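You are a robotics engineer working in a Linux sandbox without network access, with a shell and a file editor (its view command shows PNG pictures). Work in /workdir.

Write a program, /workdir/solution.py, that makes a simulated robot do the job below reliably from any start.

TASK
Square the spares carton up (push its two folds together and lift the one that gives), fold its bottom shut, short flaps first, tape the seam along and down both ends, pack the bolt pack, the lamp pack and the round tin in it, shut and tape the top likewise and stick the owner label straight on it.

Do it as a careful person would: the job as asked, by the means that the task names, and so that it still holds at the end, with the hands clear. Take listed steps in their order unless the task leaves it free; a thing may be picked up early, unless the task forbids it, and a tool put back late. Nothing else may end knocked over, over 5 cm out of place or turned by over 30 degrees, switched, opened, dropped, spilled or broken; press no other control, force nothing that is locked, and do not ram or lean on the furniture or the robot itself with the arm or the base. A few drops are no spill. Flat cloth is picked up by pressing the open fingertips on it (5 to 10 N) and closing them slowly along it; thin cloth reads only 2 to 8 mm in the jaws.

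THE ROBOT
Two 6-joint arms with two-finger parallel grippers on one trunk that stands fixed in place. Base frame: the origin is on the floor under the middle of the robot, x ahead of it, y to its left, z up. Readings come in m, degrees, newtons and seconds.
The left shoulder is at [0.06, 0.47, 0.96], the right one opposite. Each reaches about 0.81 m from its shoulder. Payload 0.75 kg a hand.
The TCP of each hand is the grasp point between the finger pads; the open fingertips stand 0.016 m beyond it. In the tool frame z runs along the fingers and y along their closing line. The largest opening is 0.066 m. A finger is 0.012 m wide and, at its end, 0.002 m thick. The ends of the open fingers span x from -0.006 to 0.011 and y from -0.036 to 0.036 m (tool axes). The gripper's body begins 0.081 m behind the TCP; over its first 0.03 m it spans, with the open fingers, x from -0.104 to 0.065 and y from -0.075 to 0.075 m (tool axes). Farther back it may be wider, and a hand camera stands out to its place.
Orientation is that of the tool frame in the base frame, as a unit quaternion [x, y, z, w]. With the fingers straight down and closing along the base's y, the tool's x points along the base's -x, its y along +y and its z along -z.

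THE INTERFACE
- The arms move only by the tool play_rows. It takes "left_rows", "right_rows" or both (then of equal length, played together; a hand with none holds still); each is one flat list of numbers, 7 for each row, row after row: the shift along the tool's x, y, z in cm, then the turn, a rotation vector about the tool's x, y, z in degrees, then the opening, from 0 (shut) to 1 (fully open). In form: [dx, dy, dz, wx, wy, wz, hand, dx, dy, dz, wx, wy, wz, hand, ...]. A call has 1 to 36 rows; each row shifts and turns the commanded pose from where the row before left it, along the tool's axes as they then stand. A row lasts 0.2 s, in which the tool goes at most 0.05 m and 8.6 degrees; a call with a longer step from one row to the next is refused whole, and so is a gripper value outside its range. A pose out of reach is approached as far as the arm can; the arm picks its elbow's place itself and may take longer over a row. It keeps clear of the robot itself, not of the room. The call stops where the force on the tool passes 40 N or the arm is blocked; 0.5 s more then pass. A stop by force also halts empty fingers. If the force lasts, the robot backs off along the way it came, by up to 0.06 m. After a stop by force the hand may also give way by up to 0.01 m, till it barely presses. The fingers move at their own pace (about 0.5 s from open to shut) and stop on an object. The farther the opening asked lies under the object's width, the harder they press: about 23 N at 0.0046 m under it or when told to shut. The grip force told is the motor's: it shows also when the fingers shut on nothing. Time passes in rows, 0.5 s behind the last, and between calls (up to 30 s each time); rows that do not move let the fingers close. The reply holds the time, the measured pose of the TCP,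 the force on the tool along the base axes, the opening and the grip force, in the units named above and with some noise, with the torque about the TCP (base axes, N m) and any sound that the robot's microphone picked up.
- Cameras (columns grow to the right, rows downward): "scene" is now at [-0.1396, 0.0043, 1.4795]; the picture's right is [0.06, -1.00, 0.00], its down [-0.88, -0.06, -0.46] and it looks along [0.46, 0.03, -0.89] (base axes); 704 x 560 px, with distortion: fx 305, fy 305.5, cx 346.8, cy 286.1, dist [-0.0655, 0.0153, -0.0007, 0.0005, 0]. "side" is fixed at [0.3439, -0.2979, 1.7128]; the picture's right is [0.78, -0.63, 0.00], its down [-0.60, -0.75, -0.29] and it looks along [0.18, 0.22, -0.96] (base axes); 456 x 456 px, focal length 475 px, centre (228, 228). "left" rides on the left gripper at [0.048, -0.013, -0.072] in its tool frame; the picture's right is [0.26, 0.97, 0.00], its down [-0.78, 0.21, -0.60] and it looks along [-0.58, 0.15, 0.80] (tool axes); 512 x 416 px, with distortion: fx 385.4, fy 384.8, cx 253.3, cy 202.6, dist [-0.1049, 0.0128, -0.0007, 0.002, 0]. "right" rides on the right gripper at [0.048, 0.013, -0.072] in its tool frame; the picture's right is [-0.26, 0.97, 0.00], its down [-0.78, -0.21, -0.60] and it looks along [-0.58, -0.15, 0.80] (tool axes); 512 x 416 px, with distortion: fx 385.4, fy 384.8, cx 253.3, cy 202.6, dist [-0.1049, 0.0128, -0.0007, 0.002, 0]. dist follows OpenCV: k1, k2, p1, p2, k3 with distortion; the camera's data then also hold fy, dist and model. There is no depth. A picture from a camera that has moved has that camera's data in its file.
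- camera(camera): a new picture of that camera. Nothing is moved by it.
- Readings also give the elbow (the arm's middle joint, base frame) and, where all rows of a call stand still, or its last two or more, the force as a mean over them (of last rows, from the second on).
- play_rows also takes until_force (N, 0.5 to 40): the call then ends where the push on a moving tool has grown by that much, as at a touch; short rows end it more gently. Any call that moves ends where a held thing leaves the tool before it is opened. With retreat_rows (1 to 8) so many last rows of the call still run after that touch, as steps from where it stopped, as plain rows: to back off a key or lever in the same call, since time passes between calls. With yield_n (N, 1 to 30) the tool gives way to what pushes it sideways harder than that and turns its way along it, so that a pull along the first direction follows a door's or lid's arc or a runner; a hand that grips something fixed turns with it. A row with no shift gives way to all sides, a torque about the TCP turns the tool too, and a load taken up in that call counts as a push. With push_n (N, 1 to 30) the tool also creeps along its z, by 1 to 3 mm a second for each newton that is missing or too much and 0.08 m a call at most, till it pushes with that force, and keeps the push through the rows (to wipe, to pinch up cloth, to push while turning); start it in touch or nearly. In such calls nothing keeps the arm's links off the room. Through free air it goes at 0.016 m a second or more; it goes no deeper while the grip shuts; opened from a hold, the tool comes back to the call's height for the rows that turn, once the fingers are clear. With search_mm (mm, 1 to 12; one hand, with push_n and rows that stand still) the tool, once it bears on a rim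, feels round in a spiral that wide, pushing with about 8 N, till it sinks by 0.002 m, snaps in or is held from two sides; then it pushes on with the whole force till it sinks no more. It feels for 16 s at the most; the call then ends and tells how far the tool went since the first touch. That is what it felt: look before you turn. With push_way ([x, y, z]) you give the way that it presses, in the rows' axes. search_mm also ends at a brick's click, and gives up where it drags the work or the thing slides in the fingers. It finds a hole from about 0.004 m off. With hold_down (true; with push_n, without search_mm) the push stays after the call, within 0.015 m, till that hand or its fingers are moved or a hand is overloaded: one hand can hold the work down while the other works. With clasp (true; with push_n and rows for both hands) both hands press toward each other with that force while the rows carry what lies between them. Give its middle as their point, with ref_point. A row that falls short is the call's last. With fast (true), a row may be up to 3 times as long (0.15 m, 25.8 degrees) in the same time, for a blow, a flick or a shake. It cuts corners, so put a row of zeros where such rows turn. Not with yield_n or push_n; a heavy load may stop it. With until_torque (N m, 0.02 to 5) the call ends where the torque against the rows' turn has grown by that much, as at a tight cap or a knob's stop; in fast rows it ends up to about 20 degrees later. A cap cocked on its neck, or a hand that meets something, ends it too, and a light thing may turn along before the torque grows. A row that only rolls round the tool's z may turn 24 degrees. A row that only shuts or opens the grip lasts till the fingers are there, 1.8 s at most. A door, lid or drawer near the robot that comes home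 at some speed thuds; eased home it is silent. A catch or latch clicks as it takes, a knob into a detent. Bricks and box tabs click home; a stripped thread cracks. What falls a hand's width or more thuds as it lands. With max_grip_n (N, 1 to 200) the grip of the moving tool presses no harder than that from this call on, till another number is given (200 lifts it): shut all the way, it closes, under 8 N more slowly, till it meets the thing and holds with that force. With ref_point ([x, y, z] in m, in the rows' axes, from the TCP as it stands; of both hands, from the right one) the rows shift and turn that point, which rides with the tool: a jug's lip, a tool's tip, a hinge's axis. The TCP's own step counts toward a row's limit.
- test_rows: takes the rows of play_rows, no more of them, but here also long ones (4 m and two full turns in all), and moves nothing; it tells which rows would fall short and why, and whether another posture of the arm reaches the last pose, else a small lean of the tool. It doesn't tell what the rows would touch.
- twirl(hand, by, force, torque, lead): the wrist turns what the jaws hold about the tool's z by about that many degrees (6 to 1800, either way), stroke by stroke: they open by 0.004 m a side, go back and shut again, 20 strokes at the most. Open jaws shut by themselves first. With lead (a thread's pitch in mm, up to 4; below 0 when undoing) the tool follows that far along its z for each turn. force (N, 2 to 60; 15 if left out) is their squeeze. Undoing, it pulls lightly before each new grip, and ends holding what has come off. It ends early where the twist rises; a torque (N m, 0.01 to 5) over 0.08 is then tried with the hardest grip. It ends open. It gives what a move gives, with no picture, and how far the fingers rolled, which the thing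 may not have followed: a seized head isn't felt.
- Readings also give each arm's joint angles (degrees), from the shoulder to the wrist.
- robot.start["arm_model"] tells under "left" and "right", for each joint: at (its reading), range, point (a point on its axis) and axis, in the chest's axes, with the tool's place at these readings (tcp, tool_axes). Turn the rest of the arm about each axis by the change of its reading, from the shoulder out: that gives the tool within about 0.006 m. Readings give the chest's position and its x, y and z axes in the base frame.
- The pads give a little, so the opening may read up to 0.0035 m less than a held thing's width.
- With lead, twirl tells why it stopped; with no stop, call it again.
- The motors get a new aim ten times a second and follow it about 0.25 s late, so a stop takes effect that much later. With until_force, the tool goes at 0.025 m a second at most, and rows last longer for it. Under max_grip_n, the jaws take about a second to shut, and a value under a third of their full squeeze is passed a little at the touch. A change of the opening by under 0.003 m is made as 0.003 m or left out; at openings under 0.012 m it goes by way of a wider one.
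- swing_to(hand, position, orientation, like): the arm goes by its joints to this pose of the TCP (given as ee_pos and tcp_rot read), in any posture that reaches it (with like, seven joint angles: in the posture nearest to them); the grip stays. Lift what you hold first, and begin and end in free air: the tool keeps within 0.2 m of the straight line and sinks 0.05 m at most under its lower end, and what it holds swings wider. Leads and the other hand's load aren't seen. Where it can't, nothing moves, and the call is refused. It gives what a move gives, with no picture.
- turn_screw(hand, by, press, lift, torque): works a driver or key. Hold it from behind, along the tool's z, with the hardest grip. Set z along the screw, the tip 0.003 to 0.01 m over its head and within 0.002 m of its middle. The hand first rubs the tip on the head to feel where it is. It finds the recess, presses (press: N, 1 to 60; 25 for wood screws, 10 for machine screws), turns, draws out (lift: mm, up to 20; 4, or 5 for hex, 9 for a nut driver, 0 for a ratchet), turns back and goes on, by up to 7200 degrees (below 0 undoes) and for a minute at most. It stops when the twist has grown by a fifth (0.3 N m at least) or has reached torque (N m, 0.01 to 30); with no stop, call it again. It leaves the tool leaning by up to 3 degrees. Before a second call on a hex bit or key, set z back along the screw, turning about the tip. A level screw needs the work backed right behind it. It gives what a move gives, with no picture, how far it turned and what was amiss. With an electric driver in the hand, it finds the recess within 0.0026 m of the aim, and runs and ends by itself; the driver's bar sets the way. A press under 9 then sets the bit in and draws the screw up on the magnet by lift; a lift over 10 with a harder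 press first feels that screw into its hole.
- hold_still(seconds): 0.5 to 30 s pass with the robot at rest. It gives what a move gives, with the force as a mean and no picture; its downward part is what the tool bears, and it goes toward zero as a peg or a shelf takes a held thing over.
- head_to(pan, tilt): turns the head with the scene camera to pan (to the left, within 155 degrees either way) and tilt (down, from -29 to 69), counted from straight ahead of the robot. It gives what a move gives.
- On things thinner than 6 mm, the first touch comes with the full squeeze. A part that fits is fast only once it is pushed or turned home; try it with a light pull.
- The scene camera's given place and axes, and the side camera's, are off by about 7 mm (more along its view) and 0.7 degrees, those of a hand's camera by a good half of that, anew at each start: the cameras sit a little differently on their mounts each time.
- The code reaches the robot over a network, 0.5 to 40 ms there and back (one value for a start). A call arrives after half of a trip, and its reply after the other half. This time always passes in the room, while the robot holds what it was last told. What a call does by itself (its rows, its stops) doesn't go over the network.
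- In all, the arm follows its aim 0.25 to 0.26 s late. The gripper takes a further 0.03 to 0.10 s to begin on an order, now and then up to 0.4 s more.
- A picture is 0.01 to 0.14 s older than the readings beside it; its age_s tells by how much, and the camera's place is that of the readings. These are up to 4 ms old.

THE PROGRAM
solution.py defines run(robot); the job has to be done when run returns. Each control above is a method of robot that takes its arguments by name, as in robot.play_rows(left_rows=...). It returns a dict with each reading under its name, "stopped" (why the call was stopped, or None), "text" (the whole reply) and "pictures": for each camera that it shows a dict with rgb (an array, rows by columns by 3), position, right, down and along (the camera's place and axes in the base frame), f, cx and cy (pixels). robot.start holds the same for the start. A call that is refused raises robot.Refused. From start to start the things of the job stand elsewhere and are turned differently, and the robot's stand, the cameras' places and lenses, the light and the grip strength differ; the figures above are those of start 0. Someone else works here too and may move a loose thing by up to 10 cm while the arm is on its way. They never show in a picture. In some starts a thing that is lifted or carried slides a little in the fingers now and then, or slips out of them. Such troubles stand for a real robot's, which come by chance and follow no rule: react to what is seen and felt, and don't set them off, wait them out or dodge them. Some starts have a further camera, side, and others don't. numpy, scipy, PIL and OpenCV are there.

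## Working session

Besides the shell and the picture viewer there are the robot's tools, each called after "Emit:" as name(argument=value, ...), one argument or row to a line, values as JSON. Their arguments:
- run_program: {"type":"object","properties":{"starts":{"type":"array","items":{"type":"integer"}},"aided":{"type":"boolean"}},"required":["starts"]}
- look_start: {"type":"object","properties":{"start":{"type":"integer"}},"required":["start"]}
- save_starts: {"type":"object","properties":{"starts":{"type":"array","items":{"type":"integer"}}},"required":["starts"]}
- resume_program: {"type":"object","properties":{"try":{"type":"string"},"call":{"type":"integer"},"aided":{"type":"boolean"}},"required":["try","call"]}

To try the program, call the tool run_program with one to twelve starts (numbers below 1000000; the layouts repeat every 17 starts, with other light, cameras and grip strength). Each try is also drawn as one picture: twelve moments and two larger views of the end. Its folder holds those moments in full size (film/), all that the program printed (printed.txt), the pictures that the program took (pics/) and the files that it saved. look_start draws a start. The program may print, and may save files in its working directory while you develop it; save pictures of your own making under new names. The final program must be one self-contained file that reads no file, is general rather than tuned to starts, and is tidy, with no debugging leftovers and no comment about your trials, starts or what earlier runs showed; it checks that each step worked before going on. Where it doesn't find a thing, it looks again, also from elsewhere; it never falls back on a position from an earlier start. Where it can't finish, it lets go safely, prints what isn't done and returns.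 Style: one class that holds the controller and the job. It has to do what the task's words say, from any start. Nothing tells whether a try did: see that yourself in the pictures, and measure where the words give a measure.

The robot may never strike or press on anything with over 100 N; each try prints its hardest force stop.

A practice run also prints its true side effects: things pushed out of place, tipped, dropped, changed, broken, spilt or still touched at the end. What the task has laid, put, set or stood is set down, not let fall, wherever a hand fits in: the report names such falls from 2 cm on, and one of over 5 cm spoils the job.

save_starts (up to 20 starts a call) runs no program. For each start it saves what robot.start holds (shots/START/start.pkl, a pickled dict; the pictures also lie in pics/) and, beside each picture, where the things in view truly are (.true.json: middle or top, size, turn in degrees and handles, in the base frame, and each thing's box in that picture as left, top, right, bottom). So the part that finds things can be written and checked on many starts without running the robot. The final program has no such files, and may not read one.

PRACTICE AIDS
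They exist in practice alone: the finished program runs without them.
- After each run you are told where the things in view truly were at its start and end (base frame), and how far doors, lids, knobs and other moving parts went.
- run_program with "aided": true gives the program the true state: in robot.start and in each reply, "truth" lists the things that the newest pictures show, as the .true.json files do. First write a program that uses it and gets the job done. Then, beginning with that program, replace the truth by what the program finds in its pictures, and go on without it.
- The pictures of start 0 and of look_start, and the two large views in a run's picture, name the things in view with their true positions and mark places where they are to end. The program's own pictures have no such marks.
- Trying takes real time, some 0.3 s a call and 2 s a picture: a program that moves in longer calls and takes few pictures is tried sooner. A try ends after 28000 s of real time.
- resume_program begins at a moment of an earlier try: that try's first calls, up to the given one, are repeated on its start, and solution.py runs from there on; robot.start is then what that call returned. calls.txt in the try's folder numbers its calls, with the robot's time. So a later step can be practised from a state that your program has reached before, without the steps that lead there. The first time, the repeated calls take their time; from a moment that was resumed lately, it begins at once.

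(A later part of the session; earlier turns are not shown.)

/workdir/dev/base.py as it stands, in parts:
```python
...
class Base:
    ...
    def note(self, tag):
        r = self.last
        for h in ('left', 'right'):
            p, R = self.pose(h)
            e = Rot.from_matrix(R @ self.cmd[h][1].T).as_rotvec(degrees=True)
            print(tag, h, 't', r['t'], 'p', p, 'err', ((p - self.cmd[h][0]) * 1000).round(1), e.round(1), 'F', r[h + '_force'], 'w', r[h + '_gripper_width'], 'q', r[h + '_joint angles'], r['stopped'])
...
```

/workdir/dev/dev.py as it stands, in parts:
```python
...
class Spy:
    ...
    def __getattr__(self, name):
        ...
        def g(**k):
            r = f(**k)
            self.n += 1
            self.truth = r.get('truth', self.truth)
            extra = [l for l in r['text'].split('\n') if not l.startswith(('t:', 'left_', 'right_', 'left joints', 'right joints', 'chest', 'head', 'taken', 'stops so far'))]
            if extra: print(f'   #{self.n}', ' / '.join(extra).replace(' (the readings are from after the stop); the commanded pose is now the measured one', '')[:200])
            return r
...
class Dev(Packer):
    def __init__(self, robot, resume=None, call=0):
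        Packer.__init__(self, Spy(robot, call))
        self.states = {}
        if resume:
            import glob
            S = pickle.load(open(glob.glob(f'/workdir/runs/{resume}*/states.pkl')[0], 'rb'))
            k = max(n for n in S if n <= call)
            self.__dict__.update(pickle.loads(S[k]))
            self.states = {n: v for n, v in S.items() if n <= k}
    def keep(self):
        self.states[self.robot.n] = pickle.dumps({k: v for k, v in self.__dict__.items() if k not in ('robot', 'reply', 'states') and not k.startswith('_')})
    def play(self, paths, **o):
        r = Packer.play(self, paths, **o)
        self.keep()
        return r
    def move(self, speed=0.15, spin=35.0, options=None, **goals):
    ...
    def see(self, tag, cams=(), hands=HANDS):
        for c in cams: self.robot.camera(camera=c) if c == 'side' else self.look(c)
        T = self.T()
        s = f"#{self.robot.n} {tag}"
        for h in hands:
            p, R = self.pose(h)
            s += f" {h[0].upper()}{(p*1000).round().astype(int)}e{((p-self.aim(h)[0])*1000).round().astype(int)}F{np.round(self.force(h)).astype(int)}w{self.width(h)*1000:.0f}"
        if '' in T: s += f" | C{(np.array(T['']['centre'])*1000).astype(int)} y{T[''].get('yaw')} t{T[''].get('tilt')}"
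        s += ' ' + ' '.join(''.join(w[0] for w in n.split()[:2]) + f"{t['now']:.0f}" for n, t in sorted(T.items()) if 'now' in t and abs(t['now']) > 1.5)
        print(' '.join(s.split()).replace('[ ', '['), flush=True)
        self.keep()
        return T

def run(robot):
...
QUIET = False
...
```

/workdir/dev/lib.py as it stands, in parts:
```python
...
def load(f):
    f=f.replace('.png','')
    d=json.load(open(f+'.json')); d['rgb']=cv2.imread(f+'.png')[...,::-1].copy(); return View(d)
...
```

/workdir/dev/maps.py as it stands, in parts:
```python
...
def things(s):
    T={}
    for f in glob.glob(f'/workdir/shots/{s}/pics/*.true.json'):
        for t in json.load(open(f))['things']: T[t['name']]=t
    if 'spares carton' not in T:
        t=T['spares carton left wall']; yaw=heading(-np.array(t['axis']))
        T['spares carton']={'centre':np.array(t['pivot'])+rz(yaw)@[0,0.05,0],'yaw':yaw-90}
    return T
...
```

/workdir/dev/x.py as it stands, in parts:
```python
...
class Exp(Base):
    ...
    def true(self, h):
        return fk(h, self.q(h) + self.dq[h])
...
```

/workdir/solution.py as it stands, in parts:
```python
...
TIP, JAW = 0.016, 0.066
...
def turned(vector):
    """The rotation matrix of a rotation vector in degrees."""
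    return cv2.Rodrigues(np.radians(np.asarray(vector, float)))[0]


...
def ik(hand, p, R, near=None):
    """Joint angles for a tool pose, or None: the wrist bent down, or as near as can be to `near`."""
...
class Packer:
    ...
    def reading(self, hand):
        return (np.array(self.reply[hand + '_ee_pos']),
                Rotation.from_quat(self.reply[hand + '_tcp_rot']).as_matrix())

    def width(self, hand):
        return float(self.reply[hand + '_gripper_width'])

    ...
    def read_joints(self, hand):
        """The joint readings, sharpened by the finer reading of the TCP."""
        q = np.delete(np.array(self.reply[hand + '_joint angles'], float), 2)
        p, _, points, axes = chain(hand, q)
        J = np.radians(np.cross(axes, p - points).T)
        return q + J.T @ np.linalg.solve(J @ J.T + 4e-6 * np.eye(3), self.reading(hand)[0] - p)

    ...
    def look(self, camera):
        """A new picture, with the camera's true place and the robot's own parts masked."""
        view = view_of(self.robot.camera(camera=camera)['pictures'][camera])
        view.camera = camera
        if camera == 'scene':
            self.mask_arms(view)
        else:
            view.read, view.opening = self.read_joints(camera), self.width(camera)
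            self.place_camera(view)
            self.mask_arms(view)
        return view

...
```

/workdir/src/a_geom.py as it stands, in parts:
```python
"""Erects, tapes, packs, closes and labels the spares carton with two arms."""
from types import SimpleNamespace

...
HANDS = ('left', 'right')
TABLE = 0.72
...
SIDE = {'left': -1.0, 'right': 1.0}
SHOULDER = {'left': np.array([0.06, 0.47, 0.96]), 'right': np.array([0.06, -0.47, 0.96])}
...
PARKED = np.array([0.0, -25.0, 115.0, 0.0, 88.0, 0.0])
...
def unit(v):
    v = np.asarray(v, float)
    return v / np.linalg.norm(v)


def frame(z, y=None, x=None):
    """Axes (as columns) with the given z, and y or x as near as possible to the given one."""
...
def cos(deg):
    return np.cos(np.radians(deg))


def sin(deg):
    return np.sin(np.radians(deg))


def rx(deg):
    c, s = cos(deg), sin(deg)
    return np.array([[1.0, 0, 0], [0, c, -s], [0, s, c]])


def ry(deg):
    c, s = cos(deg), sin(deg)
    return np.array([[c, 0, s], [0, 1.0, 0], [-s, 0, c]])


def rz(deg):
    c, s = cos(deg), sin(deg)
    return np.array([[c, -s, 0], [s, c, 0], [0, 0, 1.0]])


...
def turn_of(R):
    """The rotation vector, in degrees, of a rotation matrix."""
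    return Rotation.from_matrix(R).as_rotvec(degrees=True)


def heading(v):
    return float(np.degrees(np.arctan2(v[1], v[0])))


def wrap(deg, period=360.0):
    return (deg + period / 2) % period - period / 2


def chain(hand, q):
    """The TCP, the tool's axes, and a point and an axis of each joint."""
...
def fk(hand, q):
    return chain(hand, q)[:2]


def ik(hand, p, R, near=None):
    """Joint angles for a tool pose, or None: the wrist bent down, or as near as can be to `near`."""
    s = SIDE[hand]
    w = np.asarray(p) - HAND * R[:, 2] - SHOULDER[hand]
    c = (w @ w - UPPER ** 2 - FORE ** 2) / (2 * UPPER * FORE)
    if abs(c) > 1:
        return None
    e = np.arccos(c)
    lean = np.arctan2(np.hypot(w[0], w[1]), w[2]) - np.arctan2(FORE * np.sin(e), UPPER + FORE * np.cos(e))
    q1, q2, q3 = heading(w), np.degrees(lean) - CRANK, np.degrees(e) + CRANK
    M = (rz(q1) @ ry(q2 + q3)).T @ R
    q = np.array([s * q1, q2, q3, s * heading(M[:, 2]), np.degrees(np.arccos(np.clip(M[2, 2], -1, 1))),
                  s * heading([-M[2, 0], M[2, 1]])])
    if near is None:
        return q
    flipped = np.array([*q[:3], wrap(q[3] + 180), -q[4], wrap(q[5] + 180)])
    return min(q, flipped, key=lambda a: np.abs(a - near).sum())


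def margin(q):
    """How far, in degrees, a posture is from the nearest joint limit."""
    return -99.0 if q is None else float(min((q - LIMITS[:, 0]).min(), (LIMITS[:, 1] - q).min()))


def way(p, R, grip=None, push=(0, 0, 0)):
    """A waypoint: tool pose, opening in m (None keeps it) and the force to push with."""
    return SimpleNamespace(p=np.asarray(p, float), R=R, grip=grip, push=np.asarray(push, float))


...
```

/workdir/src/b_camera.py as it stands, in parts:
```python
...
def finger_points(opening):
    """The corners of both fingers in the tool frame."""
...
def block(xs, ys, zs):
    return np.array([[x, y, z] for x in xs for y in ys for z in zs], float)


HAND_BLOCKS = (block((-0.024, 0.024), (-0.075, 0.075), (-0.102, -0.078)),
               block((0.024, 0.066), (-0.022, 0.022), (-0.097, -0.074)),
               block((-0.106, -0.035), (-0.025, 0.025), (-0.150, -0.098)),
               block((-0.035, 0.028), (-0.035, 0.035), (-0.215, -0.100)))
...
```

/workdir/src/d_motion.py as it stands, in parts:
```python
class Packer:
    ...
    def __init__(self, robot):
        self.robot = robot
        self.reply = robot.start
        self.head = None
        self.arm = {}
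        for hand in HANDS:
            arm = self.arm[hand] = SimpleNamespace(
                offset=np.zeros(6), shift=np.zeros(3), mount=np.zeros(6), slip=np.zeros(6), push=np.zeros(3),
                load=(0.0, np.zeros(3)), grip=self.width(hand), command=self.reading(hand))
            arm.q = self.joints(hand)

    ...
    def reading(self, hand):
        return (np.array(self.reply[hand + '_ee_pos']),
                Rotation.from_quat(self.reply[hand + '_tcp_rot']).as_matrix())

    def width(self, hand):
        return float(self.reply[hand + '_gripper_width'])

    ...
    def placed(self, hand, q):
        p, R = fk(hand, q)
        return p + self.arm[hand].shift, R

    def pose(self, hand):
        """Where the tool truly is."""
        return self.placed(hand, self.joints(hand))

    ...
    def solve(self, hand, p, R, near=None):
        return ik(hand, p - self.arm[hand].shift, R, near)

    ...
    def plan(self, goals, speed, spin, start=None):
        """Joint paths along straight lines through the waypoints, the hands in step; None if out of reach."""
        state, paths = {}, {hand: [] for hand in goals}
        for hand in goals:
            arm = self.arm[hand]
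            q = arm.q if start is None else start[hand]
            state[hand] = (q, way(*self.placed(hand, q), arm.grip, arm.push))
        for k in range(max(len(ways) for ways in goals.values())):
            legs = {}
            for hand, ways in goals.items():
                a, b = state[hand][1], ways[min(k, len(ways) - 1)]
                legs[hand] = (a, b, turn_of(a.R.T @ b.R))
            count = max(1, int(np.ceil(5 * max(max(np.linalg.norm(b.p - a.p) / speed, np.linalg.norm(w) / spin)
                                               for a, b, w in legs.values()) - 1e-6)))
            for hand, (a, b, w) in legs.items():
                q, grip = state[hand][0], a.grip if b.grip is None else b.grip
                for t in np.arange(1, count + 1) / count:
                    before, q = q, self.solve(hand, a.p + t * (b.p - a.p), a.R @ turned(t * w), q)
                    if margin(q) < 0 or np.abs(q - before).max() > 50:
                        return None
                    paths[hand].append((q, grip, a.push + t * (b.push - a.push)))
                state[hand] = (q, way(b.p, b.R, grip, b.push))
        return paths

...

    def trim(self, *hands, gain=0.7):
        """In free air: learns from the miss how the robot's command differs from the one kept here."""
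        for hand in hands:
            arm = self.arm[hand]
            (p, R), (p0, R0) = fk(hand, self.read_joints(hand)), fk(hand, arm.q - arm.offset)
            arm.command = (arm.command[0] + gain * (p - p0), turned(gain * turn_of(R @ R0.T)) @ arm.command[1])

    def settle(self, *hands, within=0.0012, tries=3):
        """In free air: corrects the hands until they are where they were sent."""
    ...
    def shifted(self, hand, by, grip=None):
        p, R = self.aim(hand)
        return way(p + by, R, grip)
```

View /workdir/v/a.png

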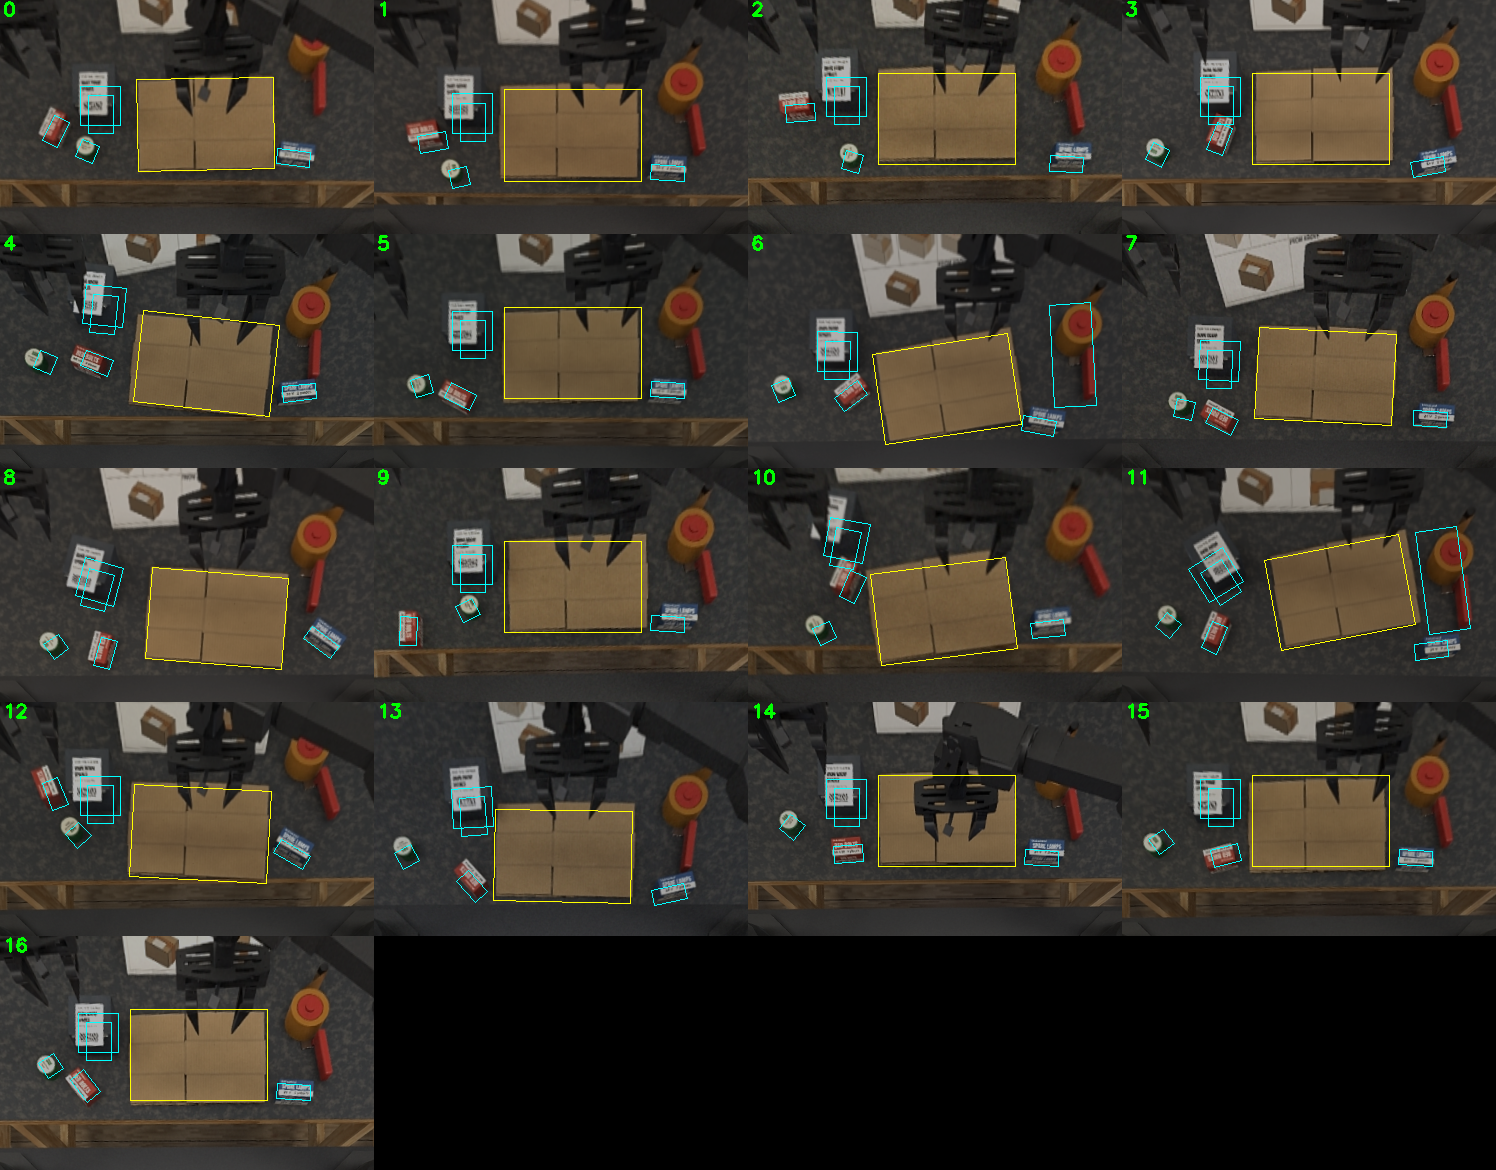

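```bash
cd /workdir && cat > src/c_world.py <<'EOF'

# ------------------------------------------------------ the things of the job

# The carton: inner length and width, height of the long and short walls, flap length and board thickness.
LONG, SHORT, HIGH, LOW, FLAP, BOARD = 0.24, 0.17, 0.101, 0.093, 0.086, 0.0035


def body(p, R, size):
    return SimpleNamespace(p=np.array(p, float), R=R, size=np.array(size, float))


def carton(p, R, skew=90.0, flaps=((0, 0, 0, 0), (0, 0, 0, 0))):
    """The carton's state: middle, axes (length, width, tube), corner angle, and its upper and lower flaps' folds."""
    return SimpleNamespace(p=np.array(p, float), R=R, skew=float(skew), flaps=np.array(flaps, float))


def lying(fold, yaw, skew):
    """The carton on its front wall, by the middle of its left fold on the table."""
    R = rz(yaw) @ np.column_stack([Y, Z, X])
    return carton(fold + R @ [-(LONG + SHORT * cos(skew)) / 2, BOARD + SHORT * sin(skew) / 2, 0], R, skew)


def wall(box, k):
    """Wall k (0 and 2 are the short ones): its middle, outward and lengthwise directions, length and height."""
    across = np.array([-cos(box.skew), sin(box.skew), 0])
    sign = 1 if k < 2 else -1
    if k % 2:
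        middle, out, length, height = across * SHORT / 2, Y, LONG, HIGH
    else:
        middle, out, length, height = X * LONG / 2, np.cross(across, Z), SHORT, LOW
    middle = box.p + sign * box.R @ (middle + out * BOARD / 2)
    return SimpleNamespace(p=middle, hinge=middle + box.R[:, 2] * height / 2, out=sign * box.R @ out,
                           along=sign * box.R @ np.cross(Z, out), length=length, height=height)


def panels(box):
    """The four walls, the four upper flaps and the four lower flaps as thin bodies."""
    walls, tube = [wall(box, k) for k in range(4)], box.R[:, 2]
    parts = [body(w.p, frame(w.out, y=tube), (w.length, w.height, BOARD)) for w in walls]
    for up, folds in zip((tube, -tube), box.flaps):
        for w, fold in zip(walls, folds):
            reach = up * cos(fold) - w.out * sin(fold)
            parts.append(body(w.p + up * w.height / 2 + reach * FLAP / 2,
                              frame(w.out * cos(fold) + up * sin(fold), y=reach), (w.length - 0.006, FLAP, BOARD)))
    return parts


def skin(corners, step=0.014):
    """Points all over a six-sided body whose corners are ordered as block() orders them."""
    c = np.reshape(corners, (2, 2, 2, 3))
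    shares = [np.linspace(0, 1, 2 + int(np.linalg.norm(np.diff(c, axis=k), axis=-1).max() / step)) for k in range(3)]
    points = np.einsum('ia,jb,kc,abcd->ijkd', *(np.column_stack([1 - t, t]) for t in shares), c)
    outer = np.ones(points.shape[:3], bool)
    outer[1:-1, 1:-1, 1:-1] = False
    return points[outer]


def corners_of(thing):
    return thing.p + block(*np.outer(thing.size, (-0.5, 0.5))) @ thing.R.T


FINGER_SKIN = np.vstack([skin(finger_points(0)[0][k:k + 8], 0.008) for k in (0, 4, 8)])
PALM_SKIN = np.vstack([skin(corners) for corners in HAND_BLOCKS])
FURNITURE = (body((0.7, 0, TABLE - 0.1), np.eye(3), (1.1, 2, 0.2)), body((-0.1, 0, 0.73), np.eye(3), (0.56, 1.3, 0.2)))


def hand_skin(opening):
    finger = FINGER_SKIN + [0, opening / 2, 0]
    return np.vstack([finger, finger * [1, -1, 1], PALM_SKIN])


def gap(points, bodies):
    """The least distance of the points from the bodies; below zero inside one."""
    least, middle = 0.1, points.mean(0)
    radius = np.linalg.norm(points - middle, axis=1).max()
    for thing in bodies:
        if np.linalg.norm(np.maximum(np.abs((middle - thing.p) @ thing.R) - thing.size / 2, 0)) < radius + least:
            d = np.abs((points - thing.p) @ thing.R) - thing.size / 2
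            least = min(least, (np.linalg.norm(np.maximum(d, 0), axis=1) + np.minimum(d.max(1), 0)).min())
    return least

EOF
cat > src/f_plan.py <<'EOF'

    # --------------------------------------------------------- keeping clear

    def links(self, hand, q):
        """Points along the forearm and the upper arm."""
        points = chain(hand, q)[2] + self.arm[hand].shift
        return np.vstack([np.linspace(points[3], points[2], 10), np.linspace(points[2], points[1], 8)[:5]])

    def room(self, hand, q, opening, bodies):
        """How far the arm in this posture, with what it holds, stays from the bodies."""
        p, R = self.placed(hand, q)
        points = p + np.vstack([hand_skin(opening), self.arm[hand].held]) @ R.T
        return min(gap(points, bodies), gap(self.links(hand, q), bodies) - 0.04)

    def other_arm(self, hand):
        other = HANDS[hand == 'left']
        arm = self.arm[other]
        p, R = self.placed(other, arm.q)
        shapes = [*finger_points(arm.grip), *HAND_BLOCKS] + [arm.held] * (len(arm.held) > 0)
        bodies = [body(p + R @ (c.min(0) + c.max(0)) / 2, R, np.ptp(c, axis=0)) for c in shapes]
        joints = chain(other, arm.q)[2]
        return bodies + [body((a + b) / 2, frame(b - a, y=rz(SIDE[other] * arm.q[0]) @ Y), (0.08, 0.08, 0.36))
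                         for a, b in ((joints[1], joints[2]), (joints[2], joints[3]))]

    def around(self, *but):
        """All that stands on the table, but for the things named."""
        bodies = [thing for name, thing in self.things.items() if name not in but]
        return bodies if 'carton' in but else bodies + panels(self.box)

    def choose(self, hand, options, bodies, enough=0.015):
        """Of (cost, waypoints, value) options: the value of the cheapest one in reach with enough room."""
        best = (-np.inf, None)
        for cost, ways, value in sorted(options, key=lambda option: option[0]):
            if enough - cost <= best[0]:
                break
            postures = [self.solve(hand, w.p, w.R) for w in ways]
            if min(margin(q) for q in postures) > 4:
                score = enough - cost
                for q, w in zip(postures, ways):
                    if score > best[0]:
                        score = min(score, self.room(hand, q, w.grip or 0.0, bodies) - cost)
                if score > best[0]:
                    best = (score, value)
        if best[1] is None:
            raise RuntimeError(f'the {hand} arm does not reach the work')
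        return best[1]

    def sweep(self, hand, q0, q1, grip):
        """A path that moves all joints evenly."""
        poses = [fk(hand, q0 + t * (q1 - q0)) for t in np.linspace(0, 1, 9)]
        count = 1 + int(8 * max(max(np.linalg.norm(b[0] - a[0]) / 0.04, np.linalg.norm(turn_of(a[1].T @ b[1])) / 8)
                                for a, b in zip(poses, poses[1:])))
        count = max(count, int(np.abs(q1 - q0).max() / 12))
        return [(q0 + (q1 - q0) * k / count, grip, np.zeros(3)) for k in range(1, count + 1)]

    def route(self, hand, goal, grip, bodies):
        """A path through free air to a posture."""
        start = self.arm[hand].q
        need = min(0.025, *(self.room(hand, q, grip, bodies) - 0.003 for q in (start, goal)))

        def raised(q, by):
            p, R = self.placed(hand, q)
            return self.solve(hand, p + by * (Z + 0.3 * unit((SHOULDER[hand] - p) * [1, 1, 0])), R, q)

        detours = [[]]
        for by in (0.05, 0.1, 0.16, 0.24):
            detours += [[raised(goal, by)], [raised(start, by)], [raised(start, by), raised(goal, by)]]
        detours += [[PARKED]] + [[raised(start, by), PARKED, raised(goal, by)] for by in (0.05, 0.1, 0.16)]
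        chance = np.random.default_rng(0)
        detours += [[q + chance.normal(0, 18, 6) for q in (start, goal)] for _ in range(150)]
        for detour in detours:
            if all(margin(q) > 0 for q in detour):
                stops = [start, *detour, goal]
                path = [step for a, b in zip(stops, stops[1:]) for step in self.sweep(hand, a, b, grip)]
                postures = [start] + [step[0] for step in path]
                postures += [(a + b) / 2 for a, b in zip(postures, postures[1:])]
                if all(self.room(hand, q, grip, bodies) >= need for q in postures):
                    return path
        raise RuntimeError(f'the {hand} arm finds no free way')

    def travel(self, but=(), **goals):
        """Takes the hands through free air to a waypoint each, or for None to their parking place."""
        starts, paths = {hand: self.arm[hand].q for hand in goals}, {}
        try:
            for hand, goal in goals.items():
                q = PARKED if goal is None else self.solve(hand, goal.p, goal.R)
                if margin(q) < 0:
                    raise RuntimeError(f'a pose is out of reach of the {hand} arm')
                grip = self.arm[hand].grip if goal is None or goal.grip is None else goal.grip
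                paths[hand] = self.route(hand, q, grip, [*FURNITURE, *self.around(*but), *self.other_arm(hand)])
                self.arm[hand].q = q
            apart = True
            for k in range(max(map(len, paths.values())) if len(paths) == 2 else 0):
                (q, grip, _), (self.arm['right'].q, _, _) = (paths[h][min(k, len(paths[h]) - 1)] for h in HANDS)
                apart = apart and self.room('left', q, grip, self.other_arm('left')) > 0.01
        finally:
            for hand, q in starts.items():
                self.arm[hand].q = q
        for group in [paths] if apart else [{hand: path} for hand, path in paths.items()]:
            if self.play(group):
                raise RuntimeError('an arm met something on its way')
            self.trim(*group, gain=0.4)
EOF
python3 - <<'EOF'
s=open('/workdir/src/d_motion.py').read()
a=s.index("        paths = {}\n        for hand, (q, grip) in goals.items():"); b=s.index("    def trim(")
s=s[:a]+'''        return self.play({hand: self.sweep(hand, self.arm[hand].q, q, self.arm[hand].grip if grip is None else grip)
                          for hand, (q, grip) in goals.items()})

'''+s[b:]
s=s.replace("load=(0.0, np.zeros(3)), grip=self.width(hand), command=self.reading(hand))","load=(0.0, np.zeros(3)), held=np.zeros((0, 3)), grip=self.width(hand), command=self.reading(hand))")
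s=s.replace("        self.head = None\n","        self.head = None\n        self.box = None\n        self.things = {}\n")
open('/workdir/src/d_motion.py','w').write(s)
s=open('/workdir/dev/dev.py').read()
s=s.replace("            self.states = {n: v for n, v in S.items() if n <= k}\n","            self.states = {n: v for n, v in S.items() if n <= k}\n            for a in self.arm.values(): a.__dict__.setdefault('held', np.zeros((0, 3)))\n")
s=s.replace("""        if '' in T: s += f" | C{(np.array(T['']['centre'])*1000).astype(int)} y{T[''].get('yaw')} t{T[''].get('tilt')}"\n""","""        c = true_box(T)
        if c: s += ' | ' + show(c)
""").replace("if 'now' in t and abs(t['now']) > 1.5)","if 'flap' in n and abs(t['now']) > 1.5)")
open('/workdir/dev/dev.py','w').write(s)
open('/workdir/dev/truth.py','w').write('''
def true_box(T):
    names = ('left', 'back', 'right', 'front')
    flaps = [[T.get(f'{n} {e} flap', {}).get('now', 0) for n in names] for e in ('top', 'bottom')]
    def pairs(skew):
        P = panels(carton(np.zeros(3), np.eye(3), skew, flaps)); A = []; B = []
        for k, n in enumerate(names):
            t = T.get('' if n == 'front' else n + ' wall')
            if t: A.append(P[k].p); B.append(t['centre'])
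            for j, e in enumerate(('top', 'bottom')):
                t, f = T.get(f'{n} {e} flap'), P[4 + 4 * j + k]
                if t: A += [f.p, f.p - f.R[:, 1] * FLAP / 2]; B += [t['centre'], t['pivot']]
        return np.array(A), np.array(B)
    sk = [180 - t['now'] if n == 'back wall' else t['now'] for n, t in T.items() if n.endswith(' wall')]
    best = None
    for skew in sk[:1] or range(2, 179):
        A, B = pairs(skew)
        if len(A) < 4: return None
        u, _, vt = np.linalg.svd((B - B.mean(0)).T @ (A - A.mean(0)))
        R = u @ np.diag([1, 1, np.linalg.det(u @ vt)]) @ vt; p = B.mean(0) - R @ A.mean(0)
        e = np.abs(A @ R.T + p - B).max()
        if best is None or e < best[0]: best = (e, carton(p, R, skew, flaps))
    c = best[1]; c.err = best[0]
    if c.R[2, 2] < -0.7:
        c.R = c.R @ rx(180); c.skew = 180 - c.skew; c.flaps = c.flaps[::-1][:, [0, 3, 2, 1]]
    if c.R[2, 2] > 0.7 and c.R[:, 0] @ (Y - 0.8 * X) < 0:
        c.R = c.R @ rz(180); c.flaps = c.flaps[:, [2, 3, 0, 1]]
    return c
def show(c):
    return f"C{(c.p*1000).round().astype(int)} h{heading(c.R[:,0]):.0f} r{np.degrees(np.arcsin(c.R[2,0])):.0f} t{np.degrees(np.arccos(min(1,c.R[2,2]))):.0f} s{c.skew:.0f}"
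def true_things(T):
    out = {}
    for n, k in (('bolt pack', 'bolt pack'), ('lamp pack', 'lamp pack'), ('round tin', 'round tin'), ('label feeder', 'feeder'), ('owner label', 'label'), ('red tape gun', 'gun')):
        if n in T: out[k] = body(T[n]['centre'], rz(T[n]['yaw']), T[n]['size'])
    return out
''')
s=open('/workdir/mk').read().replace('dev/dev.py','dev/truth.py dev/dev.py'); open('/workdir/mk','w').write(s)
EOF
cat > src/h_square.py <<'EOF'

    # ------------------------------------------------- squaring the carton up

    def on_table(self, spot, R, grip, toward, lift=0.0, push=(0, 0, 0)):
        """The waypoint with the fingertips on the table and their foremost low corner at a spot."""
        tips = np.vstack([finger[:4] for finger in finger_points(grip)]) @ R.T
        return way(spot - toward * (tips @ toward).max() + (lift - tips[:, 2].min()) * Z, R, grip, push)

    def stop_pose(self, fold, yaw, aside):
        """How the left hand can bear on the lower layer of the left fold: its axes, and where along the fold."""
        Q, options, points = rz(yaw), [], hand_skin(0.0)
        for roll, lean, back in itertools.product(range(0, 360, 15), range(20, 36, 3), range(-10, 41, 10)):
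            R = ry(-back) @ rx(-lean) @ rz(roll) @ frame(-Z, Y)
            edges = np.vstack([finger[:8] for finger in finger_points(0.0)]) @ R.T
            foremost = edges[edges[:, 1].argmin()]
            height = foremost[2] - edges[:, 2].min()
            if 0.0015 < height < 0.0044:
                beyond = (points @ R.T - foremost)[points[:, 2] < -0.02]
                more = 98 - np.degrees(np.arctan2(beyond[:, 2], -beyond[:, 1])).min()
                for along in (0.0, -0.012, -0.022, 0.012):
                    first = self.on_table(fold + Q @ [along, 0.008, 0], Q @ R, 0.0, -Q[:, 1])
                    last = self.on_table(aside + along * X, rx(-more) @ R, 0.0, -Y, 0.03)
                    cost = 0.1 * abs(along) + 1e-4 * more + 2 * abs(height - 0.003)
                    options.append((cost, [first, last], (R, more, along)))
        return self.choose('left', options, [FURNITURE[1], *self.around('carton')])

    def pusher_pose(self, fold, yaw, along):
        """How the right hand's two fingers can bear on the top edge of the right fold."""
        Q, options = rz(yaw), []
        for side, lean, grip, shift in itertools.product((1, -1), (6, 0), (0.046, 0.03), (0.0, 0.008, -0.008)):
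            at = np.clip(along + shift, grip / 2 - 0.042, 0.042 - grip / 2)
            R = rx(lean) @ frame(-Z, x=-side * Y)
            cost = 3e-4 * (6 - lean) + 0.002 * (side < 0) + 0.15 * (0.046 - grip) + 0.3 * abs(at - along)
            options.append((cost, [self.on_table(fold + Q @ [at, -LONG - SHORT - 0.012, 0], Q @ R, grip, Q[:, 1])],
                            (R, grip, at)))
        return self.choose('right', options, self.around('carton'), 0.008)

    def feel_table(self, **poses):
        """Sets the fingertips on the table and corrects the arms' height by what they read there."""
        self.move(speed=0.02, **{hand: way(w.p - 0.0025 * Z, w.R, w.grip) for hand, w in poses.items()})
        for hand, w in poses.items():
            arm, (p, R) = self.arm[hand], self.pose(hand)
            high = p[2] + (np.vstack(finger_points(self.width(hand))) @ R[2]).min() - TABLE
            arm.shift, arm.mount = arm.shift - high * Z, arm.mount - high * np.eye(6)[2]

    def square_up(self, force):
        """Pushes the two folds together, lifts the right one and brings the walls upright."""
        fold = self.box.p + self.box.R @ [(LONG + SHORT * cos(self.box.skew)) / 2, 0, 0]
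        fold[2], yaw = TABLE, heading(self.box.R[:, 2])
        aside = np.array([self.depth, 0.05, TABLE])
        stop, more, along = self.stop_pose(fold, yaw, aside)
        pusher, grip, at = self.pusher_pose(fold, yaw, along)
        sides = np.vstack(finger_points(grip)) @ pusher.T
        low, high = (rim[rim[:, 1].argmax()] * [0, 1, 1] for rim in (sides[:4], sides[4:8]))

        def hands(skew, push, moved=0.0, leant=0.0, back=0.0, down=0.0):
            Q, spot = rz(yaw * (1 - moved)), fold + moved * (aside - fold) + back * Y
            up = 0.03 * leant
            left = self.on_table(spot + Q @ [along, 0.0035 * sin(skew) - up * cos(skew), 0], Q @ rx(-more * leant) @ stop,
                                 0.0, -Q[:, 1], up * sin(skew) + 0.003 * (down == 0), Q @ [0, -0.85 * push, -down])
            edge = [at, -LONG - SHORT * cos(skew) - 0.002 * sin(skew), 2 * BOARD + SHORT * sin(skew)]
            touch = low + unit(high - low) * np.interp(skew, (10, 40), (0.009, 0.018))
            return left, way(spot + Q @ (edge - touch), Q @ pusher, grip, Q @ [0, push, 0])

        def go(steps, speed):
            left, right = zip(*steps)
            return self.move(left=list(left), right=list(right), speed=speed)

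        Q = rz(yaw)
        beside = {'left': self.on_table(fold + Q @ [along, 0.008, 0], Q @ stop, 0.0, -Q[:, 1]),
                  'right': self.on_table(fold + Q @ [at, -LONG - SHORT - 0.012, 0], Q @ pusher, grip, Q[:, 1])}
        self.travel(**{hand: way(w.p + 0.09 * Z, w.R, w.grip) for hand, w in beside.items()})
        self.move(speed=0.08, **{hand: way(w.p + 0.016 * Z, w.R) for hand, w in beside.items()})
        self.settle(*HANDS)
        self.feel_table(**beside)
        self.move(speed=0.02, **{hand: way(w.p + 0.003 * Z, w.R) for hand, w in beside.items()})
        go([hands(2, 0), hands(2, 0, down=4)] + [hands(2, f, down=4) for f in np.linspace(4, force, 5)], 0.02)
        self.note('pushed')
        go([hands(a, force, down=4) for a in (6, 10)], 0.015)
        self.note('gave')
        go([hands(a, np.interp(a, (10, 16, 25, 40, 55), (force, 12, 8, 5, 3)), down=4) for a in range(13, 56, 3)], 0.06)
        self.note('55')
        go([hands(55, 2), hands(55, 2, 1), hands(60, 2, 1, 0.3)], 0.06)
        self.note('moved')
        go([hands(a, 2, 1, min(1.0, (a - 50) / 30)) for a in range(65, 96, 5)], 0.07)
        self.note('square')
        go([hands(a, 1, 1, 1, 0.05 * min(1.0, (95 - a) / 35)) for a in range(90, 24, -5)], 0.07)
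        self.note('released')
        self.box = lying(aside + 0.05 * Y, 0.0, 35.0)
        self.move(left=self.shifted('left', [0, 0.01, 0.1]),
                  right=[self.shifted('right', [0, -0.025, 0.02]), self.shifted('right', [0, -0.03, 0.1])])
EOF
sed -i 's/^from types import SimpleNamespace/import itertools\nfrom types import SimpleNamespace/' src/a_geom.py
cat >> dev/dev.py <<'EOF'
def _note(self, tag, cams=()): self.see(tag, cams)
Dev.note = _note
EOF
cat > dev/e16.py <<'EOF'
RESUME = ('011_start1', 32)
def main(b):
    T = b.see('go', ['scene'])
    b.box, b.things = true_box(T), true_things(T); print(b.box.err, list(b.things))
    b.things['leaflet'] = body((0.76, 0, 0.85), np.eye(3), (0.12, 0.44, 0.27))
    b.depth = 0.45
    t = time.time()
    b.square_up(18)
    b.travel(left=None, right=None)
    b.see('end', ['scene'])
EOF
./mk dev/e16.py
```

```text
(no output)
```

Emit:
resume_program(
  try="011_start1",
  call=32,
  aided=true,
)

```text
start 1: the program ran to its end; ended at 41 s after 1 calls; force stops 0; side effects: none; picture: runs/022_start1/film.png
truly, at the start (base frame, m): spares carton middle [0.445, 0.05, 0.722], turned -90.0 degrees; bolt pack middle [0.424, 0.384, 0.737], turned -80.0 degrees; spares carton inside top [0.4, 0.05, 0.808], turned -90.0 degrees; lamp pack middle [0.333, -0.32, 0.74], turned -93.0 degrees; round tin middle [0.318, 0.305, 0.735], turned -167.0 degrees; owner label middle [0.485, 0.265, 0.795], turned -90.0 degrees; spares carton back bottom flap middle [0.351, -0.12, 0.732], turned to 0.0 degrees (shut 90.0, open 0.0); label feeder middle [0.511, 0.265, 0.757], turned -90.0 degrees; spares carton left bottom flap middle [0.355, 0.085, 0.729], turned to 0.0 degrees (shut 90.0, open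 0.0); spares carton left wall middle [0.445, 0.085, 0.729], turned to 2.0 degrees (shut 90.0, open 0.0); spares carton front bottom flap middle [0.351, 0.05, 0.722], turned to 0.0 degrees (shut 90.0, open 0.0); spares carton back wall middle [0.445, -0.12, 0.732], turned to 178.0 degrees (shut 90.0, open 0.0); spares carton left top flap middle [0.535, 0.085, 0.729], turned to 0.0 degrees (shut 90.0, open 0.0); spares carton front top flap middle [0.539, 0.05, 0.722], turned to 0.0 degrees (shut 90.0, open 0.0); spares carton back top flap middle [0.539, -0.12, 0.732], turned to 0.0 degrees (shut 90.0, open 0.0)
truly, at the end (base frame, m): spares carton middle [0.445, 0.05, 0.722], turned -90.0 degrees; bolt pack middle [0.424, 0.384, 0.737], turned -80.0 degrees; spares carton inside top [0.4, 0.05, 0.808], turned -90.0 degrees; lamp pack middle [0.333, -0.32, 0.74], turned -93.0 degrees; round tin middle [0.318, 0.305, 0.735], turned -167.0 degrees; owner label middle [0.485, 0.265, 0.795], turned -90.0 degrees; red tape gun middle [0.519, -0.371, 0.749], turned 10.0 degrees; label feeder middle [0.511, 0.265, 0.757], turned -90.0 degrees
truly, parts that move: spares carton back bottom flap turns from 90 (shut) to 0 (open) degrees: 0 at the start, 0 to 0 on the way, 0 at the end; spares carton left bottom flap turns from 90 (shut) to 0 (open) degrees: 0 at the start, 0 to 0 on the way, 0 at the end; spares carton left wall turns from 90 (shut) to 0 (open) degrees: 2 at the start, 2 to 2 on the way, 2 at the end; spares carton front bottom flap turns from 90 (shut) to 0 (open) degrees: 0 at the start, 0 to 0 on the way, 0 at the end; spares carton back wall turns from 90 (shut) to 0 (open) degrees: 178 at the start, 178 to 178 on the way, 178 at the end; spares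 carton left top flap turns from 90 (shut) to 0 (open) degrees: 0 at the start, 0 to 0 on the way, 0 at the end; spares carton front top flap turns from 90 (shut) to 0 (open) degrees: 0 at the start, 0 to 0 on the way, 0 at the end; spares carton back top flap turns from 90 (shut) to 0 (open) degrees: 0 at the start, 0 to 0 on the way, 0 at the end
#33 go L[301 475 1056]e[-1 1 -1]F[3 0 2]w66 R[290 -475 1059]e[0 0 0]F[4 1 2]w66
Traceback (most recent call last):
  File "solution.py", line 979, in run
    main(b)
    ~~~~^^^
  File "solution.py", line 1004, in main
    b.box, b.things = true_box(T), true_things(T); print(b.box.err, list(b.things))
                                                         ^^^^^^^^^
AttributeError: 'NoneType' object has no attribute 'err'
```

```bash
cd /workdir && cat >> dev/truth.py <<'EOF'
def seed(b, s):
    import glob, json
    T = {}
    for f in glob.glob(f'/workdir/shots/{s}/pics/*.true.json'):
        for t in json.load(open(f))['things']: T[t['name'].replace('spares carton', '').strip()] = t
    T.update(b.T())
    b.box, b.things = true_box(T), true_things(T)
    b.things['leaflet'] = body((b.box.p[0] + 0.32, 0, 0.85), np.eye(3), (0.12, 0.44, 0.27))
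EOF
cat > dev/fake.py <<'EOF'
import sys, os, pickle, glob
os.makedirs('/tmp/fake', exist_ok=True); os.chdir('/tmp/fake')
exec(compile(open('/workdir/solution.py').read(), 'solution.py', 'exec'))
import linecache; linecache.cache['solution.py'] = (0, None, open('/workdir/solution.py').readlines(), 'solution.py')
class Fake:
    class Refused(Exception): pass
    def __init__(s):
        S = pickle.load(open(glob.glob(f'/workdir/runs/{RESUME[0]}*/states.pkl')[0], 'rb'))
        st = pickle.loads(S[max(n for n in S if n <= RESUME[1])])
        s.pics = pickle.load(open('/workdir/shots/0/start.pkl', 'rb'))['pictures']
        s.c = {h: list(st['arm'][h].command) + [st['arm'][h].grip, st['arm'][h].q] for h in HANDS}; s.t = 0
        s.start = s.reply()
    def reply(s):
        r = dict(stopped=None, text='', pictures=s.pics, t=s.t)
        for h, c in s.c.items():
            q = ik(h, c[0], c[1], c[3])
            if q is not None: c[3] = q
            r.update({h + '_ee_pos': c[0], h + '_tcp_rot': Rotation.from_matrix(c[1]).as_quat(), h + '_gripper_width': max(c[2], 0.003), h + '_force': np.zeros(3), h + '_moment': np.zeros(3), h + '_joint angles': np.insert(c[3], 2, 0)})
        return r
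    def play_rows(s, **k):
        for h, c in s.c.items():
            rows = np.reshape(k.get(h + '_rows', []), (-1, 7))
            for r in rows:
                c[:3] = c[0] + c[1] @ r[:3] / 100, c[1] @ turned(r[3:6]), r[6] * JAW
        s.t += 0.7 + 0.2 * max(len(k.get(h + '_rows', [])) for h in HANDS) / 7
        return s.reply()
    def camera(s, **k): return s.reply()
    head_to = hold_still = camera
if len(sys.argv) < 2: Dev.see = lambda self, tag, *a, **k: print(tag, end=', ') or {}
FAKE = True; QUIET = False
f = Fake(); t = time.time(); run(f); print('\nrobot time', round(f.t), 'cpu', round(time.time() - t))
EOF
echo "FAKE = False" >> dev/dev.py
sed -i 's/    b.box, b.things = true_box(T), true_things(T).*/    seed(b, 1)/; /leaflet/d' dev/e16.py
./mk dev/e16.py; timeout 200 python3 dev/fake.py
```

```text
go,    #33 
   #34 
   #35 
   #36 
   #37 
   #38 
   #39 
   #40 
pushed,    #41 
gave,    #42 
55,    from left [  33.   38.  125.  160.   35. -123.]
    [0.433  0.1855 0.7388] [  33.   38.  125.  160.   35. -123.]
    [0.438  0.0655 0.7388] [  47.   44.  106.  179.   22. -130.]
    [0.438  0.062  0.7459] [  46.   44.  107.  174.   25. -124.]
   from right [ 36.  28.  89.   6.  59. -57.]
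    [ 0.433  -0.1778  0.8647] [ 36.  28.  89.   6.  59. -57.]
    [ 0.438  -0.2978  0.8647] [ 22.  20. 104.   7.  55. -72.]
    [ 0.438  -0.2854  0.8726] [ 24.  19. 102.   7.  56. -70.]
  File "solution.py", line 865, in square_up
    go([hands(55, 2), hands(55, 2, 1), hands(60, 2, 1, 0.3)], 0.06)
    ~~^^^^^^^^^^^^^^^^^^^^^^^^^^^^^^^^^^^^^^^^^^^^^^^^^^^^^^^^^^^^^
  File "solution.py", line 849, in go
    return self.move(left=list(left), right=list(right), speed=speed)
           ~~~~~~~~~^^^^^^^^^^^^^^^^^^^^^^^^^^^^^^^^^^^^^^^^^^^^^^^^^
  File "solution.py", line 955, in move
    return Packer.move(self, speed, spin, options, **goals)
           ~~~~~~~~~~~^^^^^^^^^^^^^^^^^^^^^^^^^^^^^^^^^^^^^
  File "solution.py", line 514, in move
    raise RuntimeError('a pose is out of reach of the ' + ' or '.join(goals) + ' arm')
RuntimeError: a pose is out of reach of the left or right arm


robot time 22 cpu 1
```

```bash
cd /workdir && python3 - <<'EOF'
s=open('src/f_plan.py').read()
a=s.index("    def choose("); b=s.index("    def sweep(")
s=s[:a]+'''    def follow(self, hand, ways):
        """The postures in which the arm can go straight through all the waypoints, or None."""
        first = self.solve(hand, ways[0].p, ways[0].R)
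        for q in () if first is None else sorted((first, flipped(first)), key=lambda q: abs(q[3]) - 60 * (q[4] > 0)):
            postures, fine = [], True
            for a, b in zip(ways[:1] + ways, ways):
                turn = turn_of(a.R.T @ b.R)
                count = 1 + int(max(np.linalg.norm(b.p - a.p) / 0.03, np.linalg.norm(turn) / 10))
                for t in np.arange(1, count + 1) / count:
                    if fine:
                        before, q = q, self.solve(hand, a.p + t * (b.p - a.p), a.R @ turned(t * turn), q)
                        fine = margin(q) > 5 and abs(q[4]) > 10 and np.abs(q - before).max() < 45
                postures.append(q)
            if fine:
                return postures
        return None

    def choose(self, hand, options, bodies, enough=0.015):
        """Of (cost, waypoints, value) options: the value of the cheapest one in reach with enough room."""
        best = (-np.inf, None)
        for cost, ways, value in sorted(options, key=lambda option: option[0]):
            score = enough - cost
            if score <= best[0]:
                break
            postures = self.follow(hand, ways)
            for q, w in zip(postures or (), ways):
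                if score > best[0]:
                    score = min(score, self.room(hand, q, w.grip or 0.0, bodies) - cost)
            if postures and score > best[0]:
                best = (score, value)
        if best[1] is None:
            raise RuntimeError(f'the {hand} arm does not reach the work')
        self.note(f'chose {hand} {best[0]:.4f}', None)
        return best[1]

'''+s[b:]
s=s.replace('''        """A path that moves all joints evenly."""
''','''        """A path that moves all joints evenly, but for the wrist's rolls, which rest while it straightens."""
        if q0[4] * q1[4] < 0 and np.abs(q1 - q0)[[3, 5]].max() > 1:
            a, b = (q0 + (q1 - q0) * np.clip((q0[4] - bend) / (q0[4] - q1[4]), 0, 1)
                    for bend in np.sign(q0[4]) * np.array([14, -14]))
            a[[3, 5]] = b[[3, 5]] = (a + b)[[3, 5]] / 2
            return self.sweep(hand, q0, a, grip) + self.sweep(hand, a, b, grip) + self.sweep(hand, b, q1, grip)
''')
s=s.replace('''"""Takes the hands through free air to a waypoint each, or for None to their parking place."""''','''"""Takes the hands through free air to the first of the waypoints ahead of them; for None, parks them."""''')
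s=s.replace('''            for hand, goal in goals.items():
                q = PARKED if goal is None else self.solve(hand, goal.p, goal.R)
                if margin(q) < 0:
                    raise RuntimeError(f'a pose is out of reach of the {hand} arm')
                grip = self.arm[hand].grip if goal is None or goal.grip is None else goal.grip
''','''            for hand, ways in goals.items():
                postures = [PARKED] if ways is None else self.follow(hand, ways)
                if postures is None:
                    raise RuntimeError(f'a pose is out of reach of the {hand} arm')
                q, grip = postures[0], self.arm[hand].grip if ways is None or ways[0].grip is None else ways[0].grip
''')
open('src/f_plan.py','w').write(s)
s=open('src/a_geom.py').read()
s=s.replace('''    if near is None:
        return q
    flipped = np.array([*q[:3], wrap(q[3] + 180), -q[4], wrap(q[5] + 180)])
    return min(q, flipped, key=lambda a: np.abs(a - near).sum())
''','''    return q if near is None else min(q, flipped(q), key=lambda a: np.abs(a - near).sum())


def flipped(q):
    """The other posture of the wrist that gives the same tool pose."""
    return np.array([*q[:3], wrap(q[3] + 180), -q[4], wrap(q[5] + 180)])
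''')
s+='''
def moved(w, by, grip=None):
    return way(w.p + by, w.R, w.grip if grip is None else grip)

'''
open('src/a_geom.py','w').write(s)
s=open('src/h_square.py').read()
s=s.replace("moved=0.0","shifted=0.0").replace("(1 - moved)","(1 - shifted)").replace("+ moved *","+ shifted *")
s=s.replace('''                    cost = 0.1 * abs(along)''','''                    ways = [moved(first, 0.09 * Z), first, self.on_table(aside + along * X, R, 0.0, -Y), last]
                    cost = 0.1 * abs(along)''').replace("[first, last], (R, more, along)","ways, (ways, R, more, along)")
s=s.replace("stop, more, along = self.stop_pose","ways, stop, more, along = self.stop_pose")
s=s.replace("self.travel(**{hand: way(w.p + 0.09 * Z, w.R, w.grip) for hand, w in beside.items()})","self.travel(left=ways, right=[moved(beside['right'], 0.09 * Z), beside['right']])")
open('src/h_square.py','w').write(s)
s=open('dev/dev.py').read()
s=s.replace("def _note(self, tag, cams=()): self.see(tag, cams)","def _note(self, tag, cams=()): print(tag) if cams is None else self.see(tag, cams)")
s=s.replace("if not l.startswith((","if l and not l.startswith((")
open('dev/dev.py','w').write(s)
EOF
./mk dev/e16.py; timeout 200 python3 dev/fake.py
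```

```text
go, chose left 0.0077
chose right 0.0071
pushed, gave, 55, moved, square, released, end, 
robot time 38 cpu 1
```

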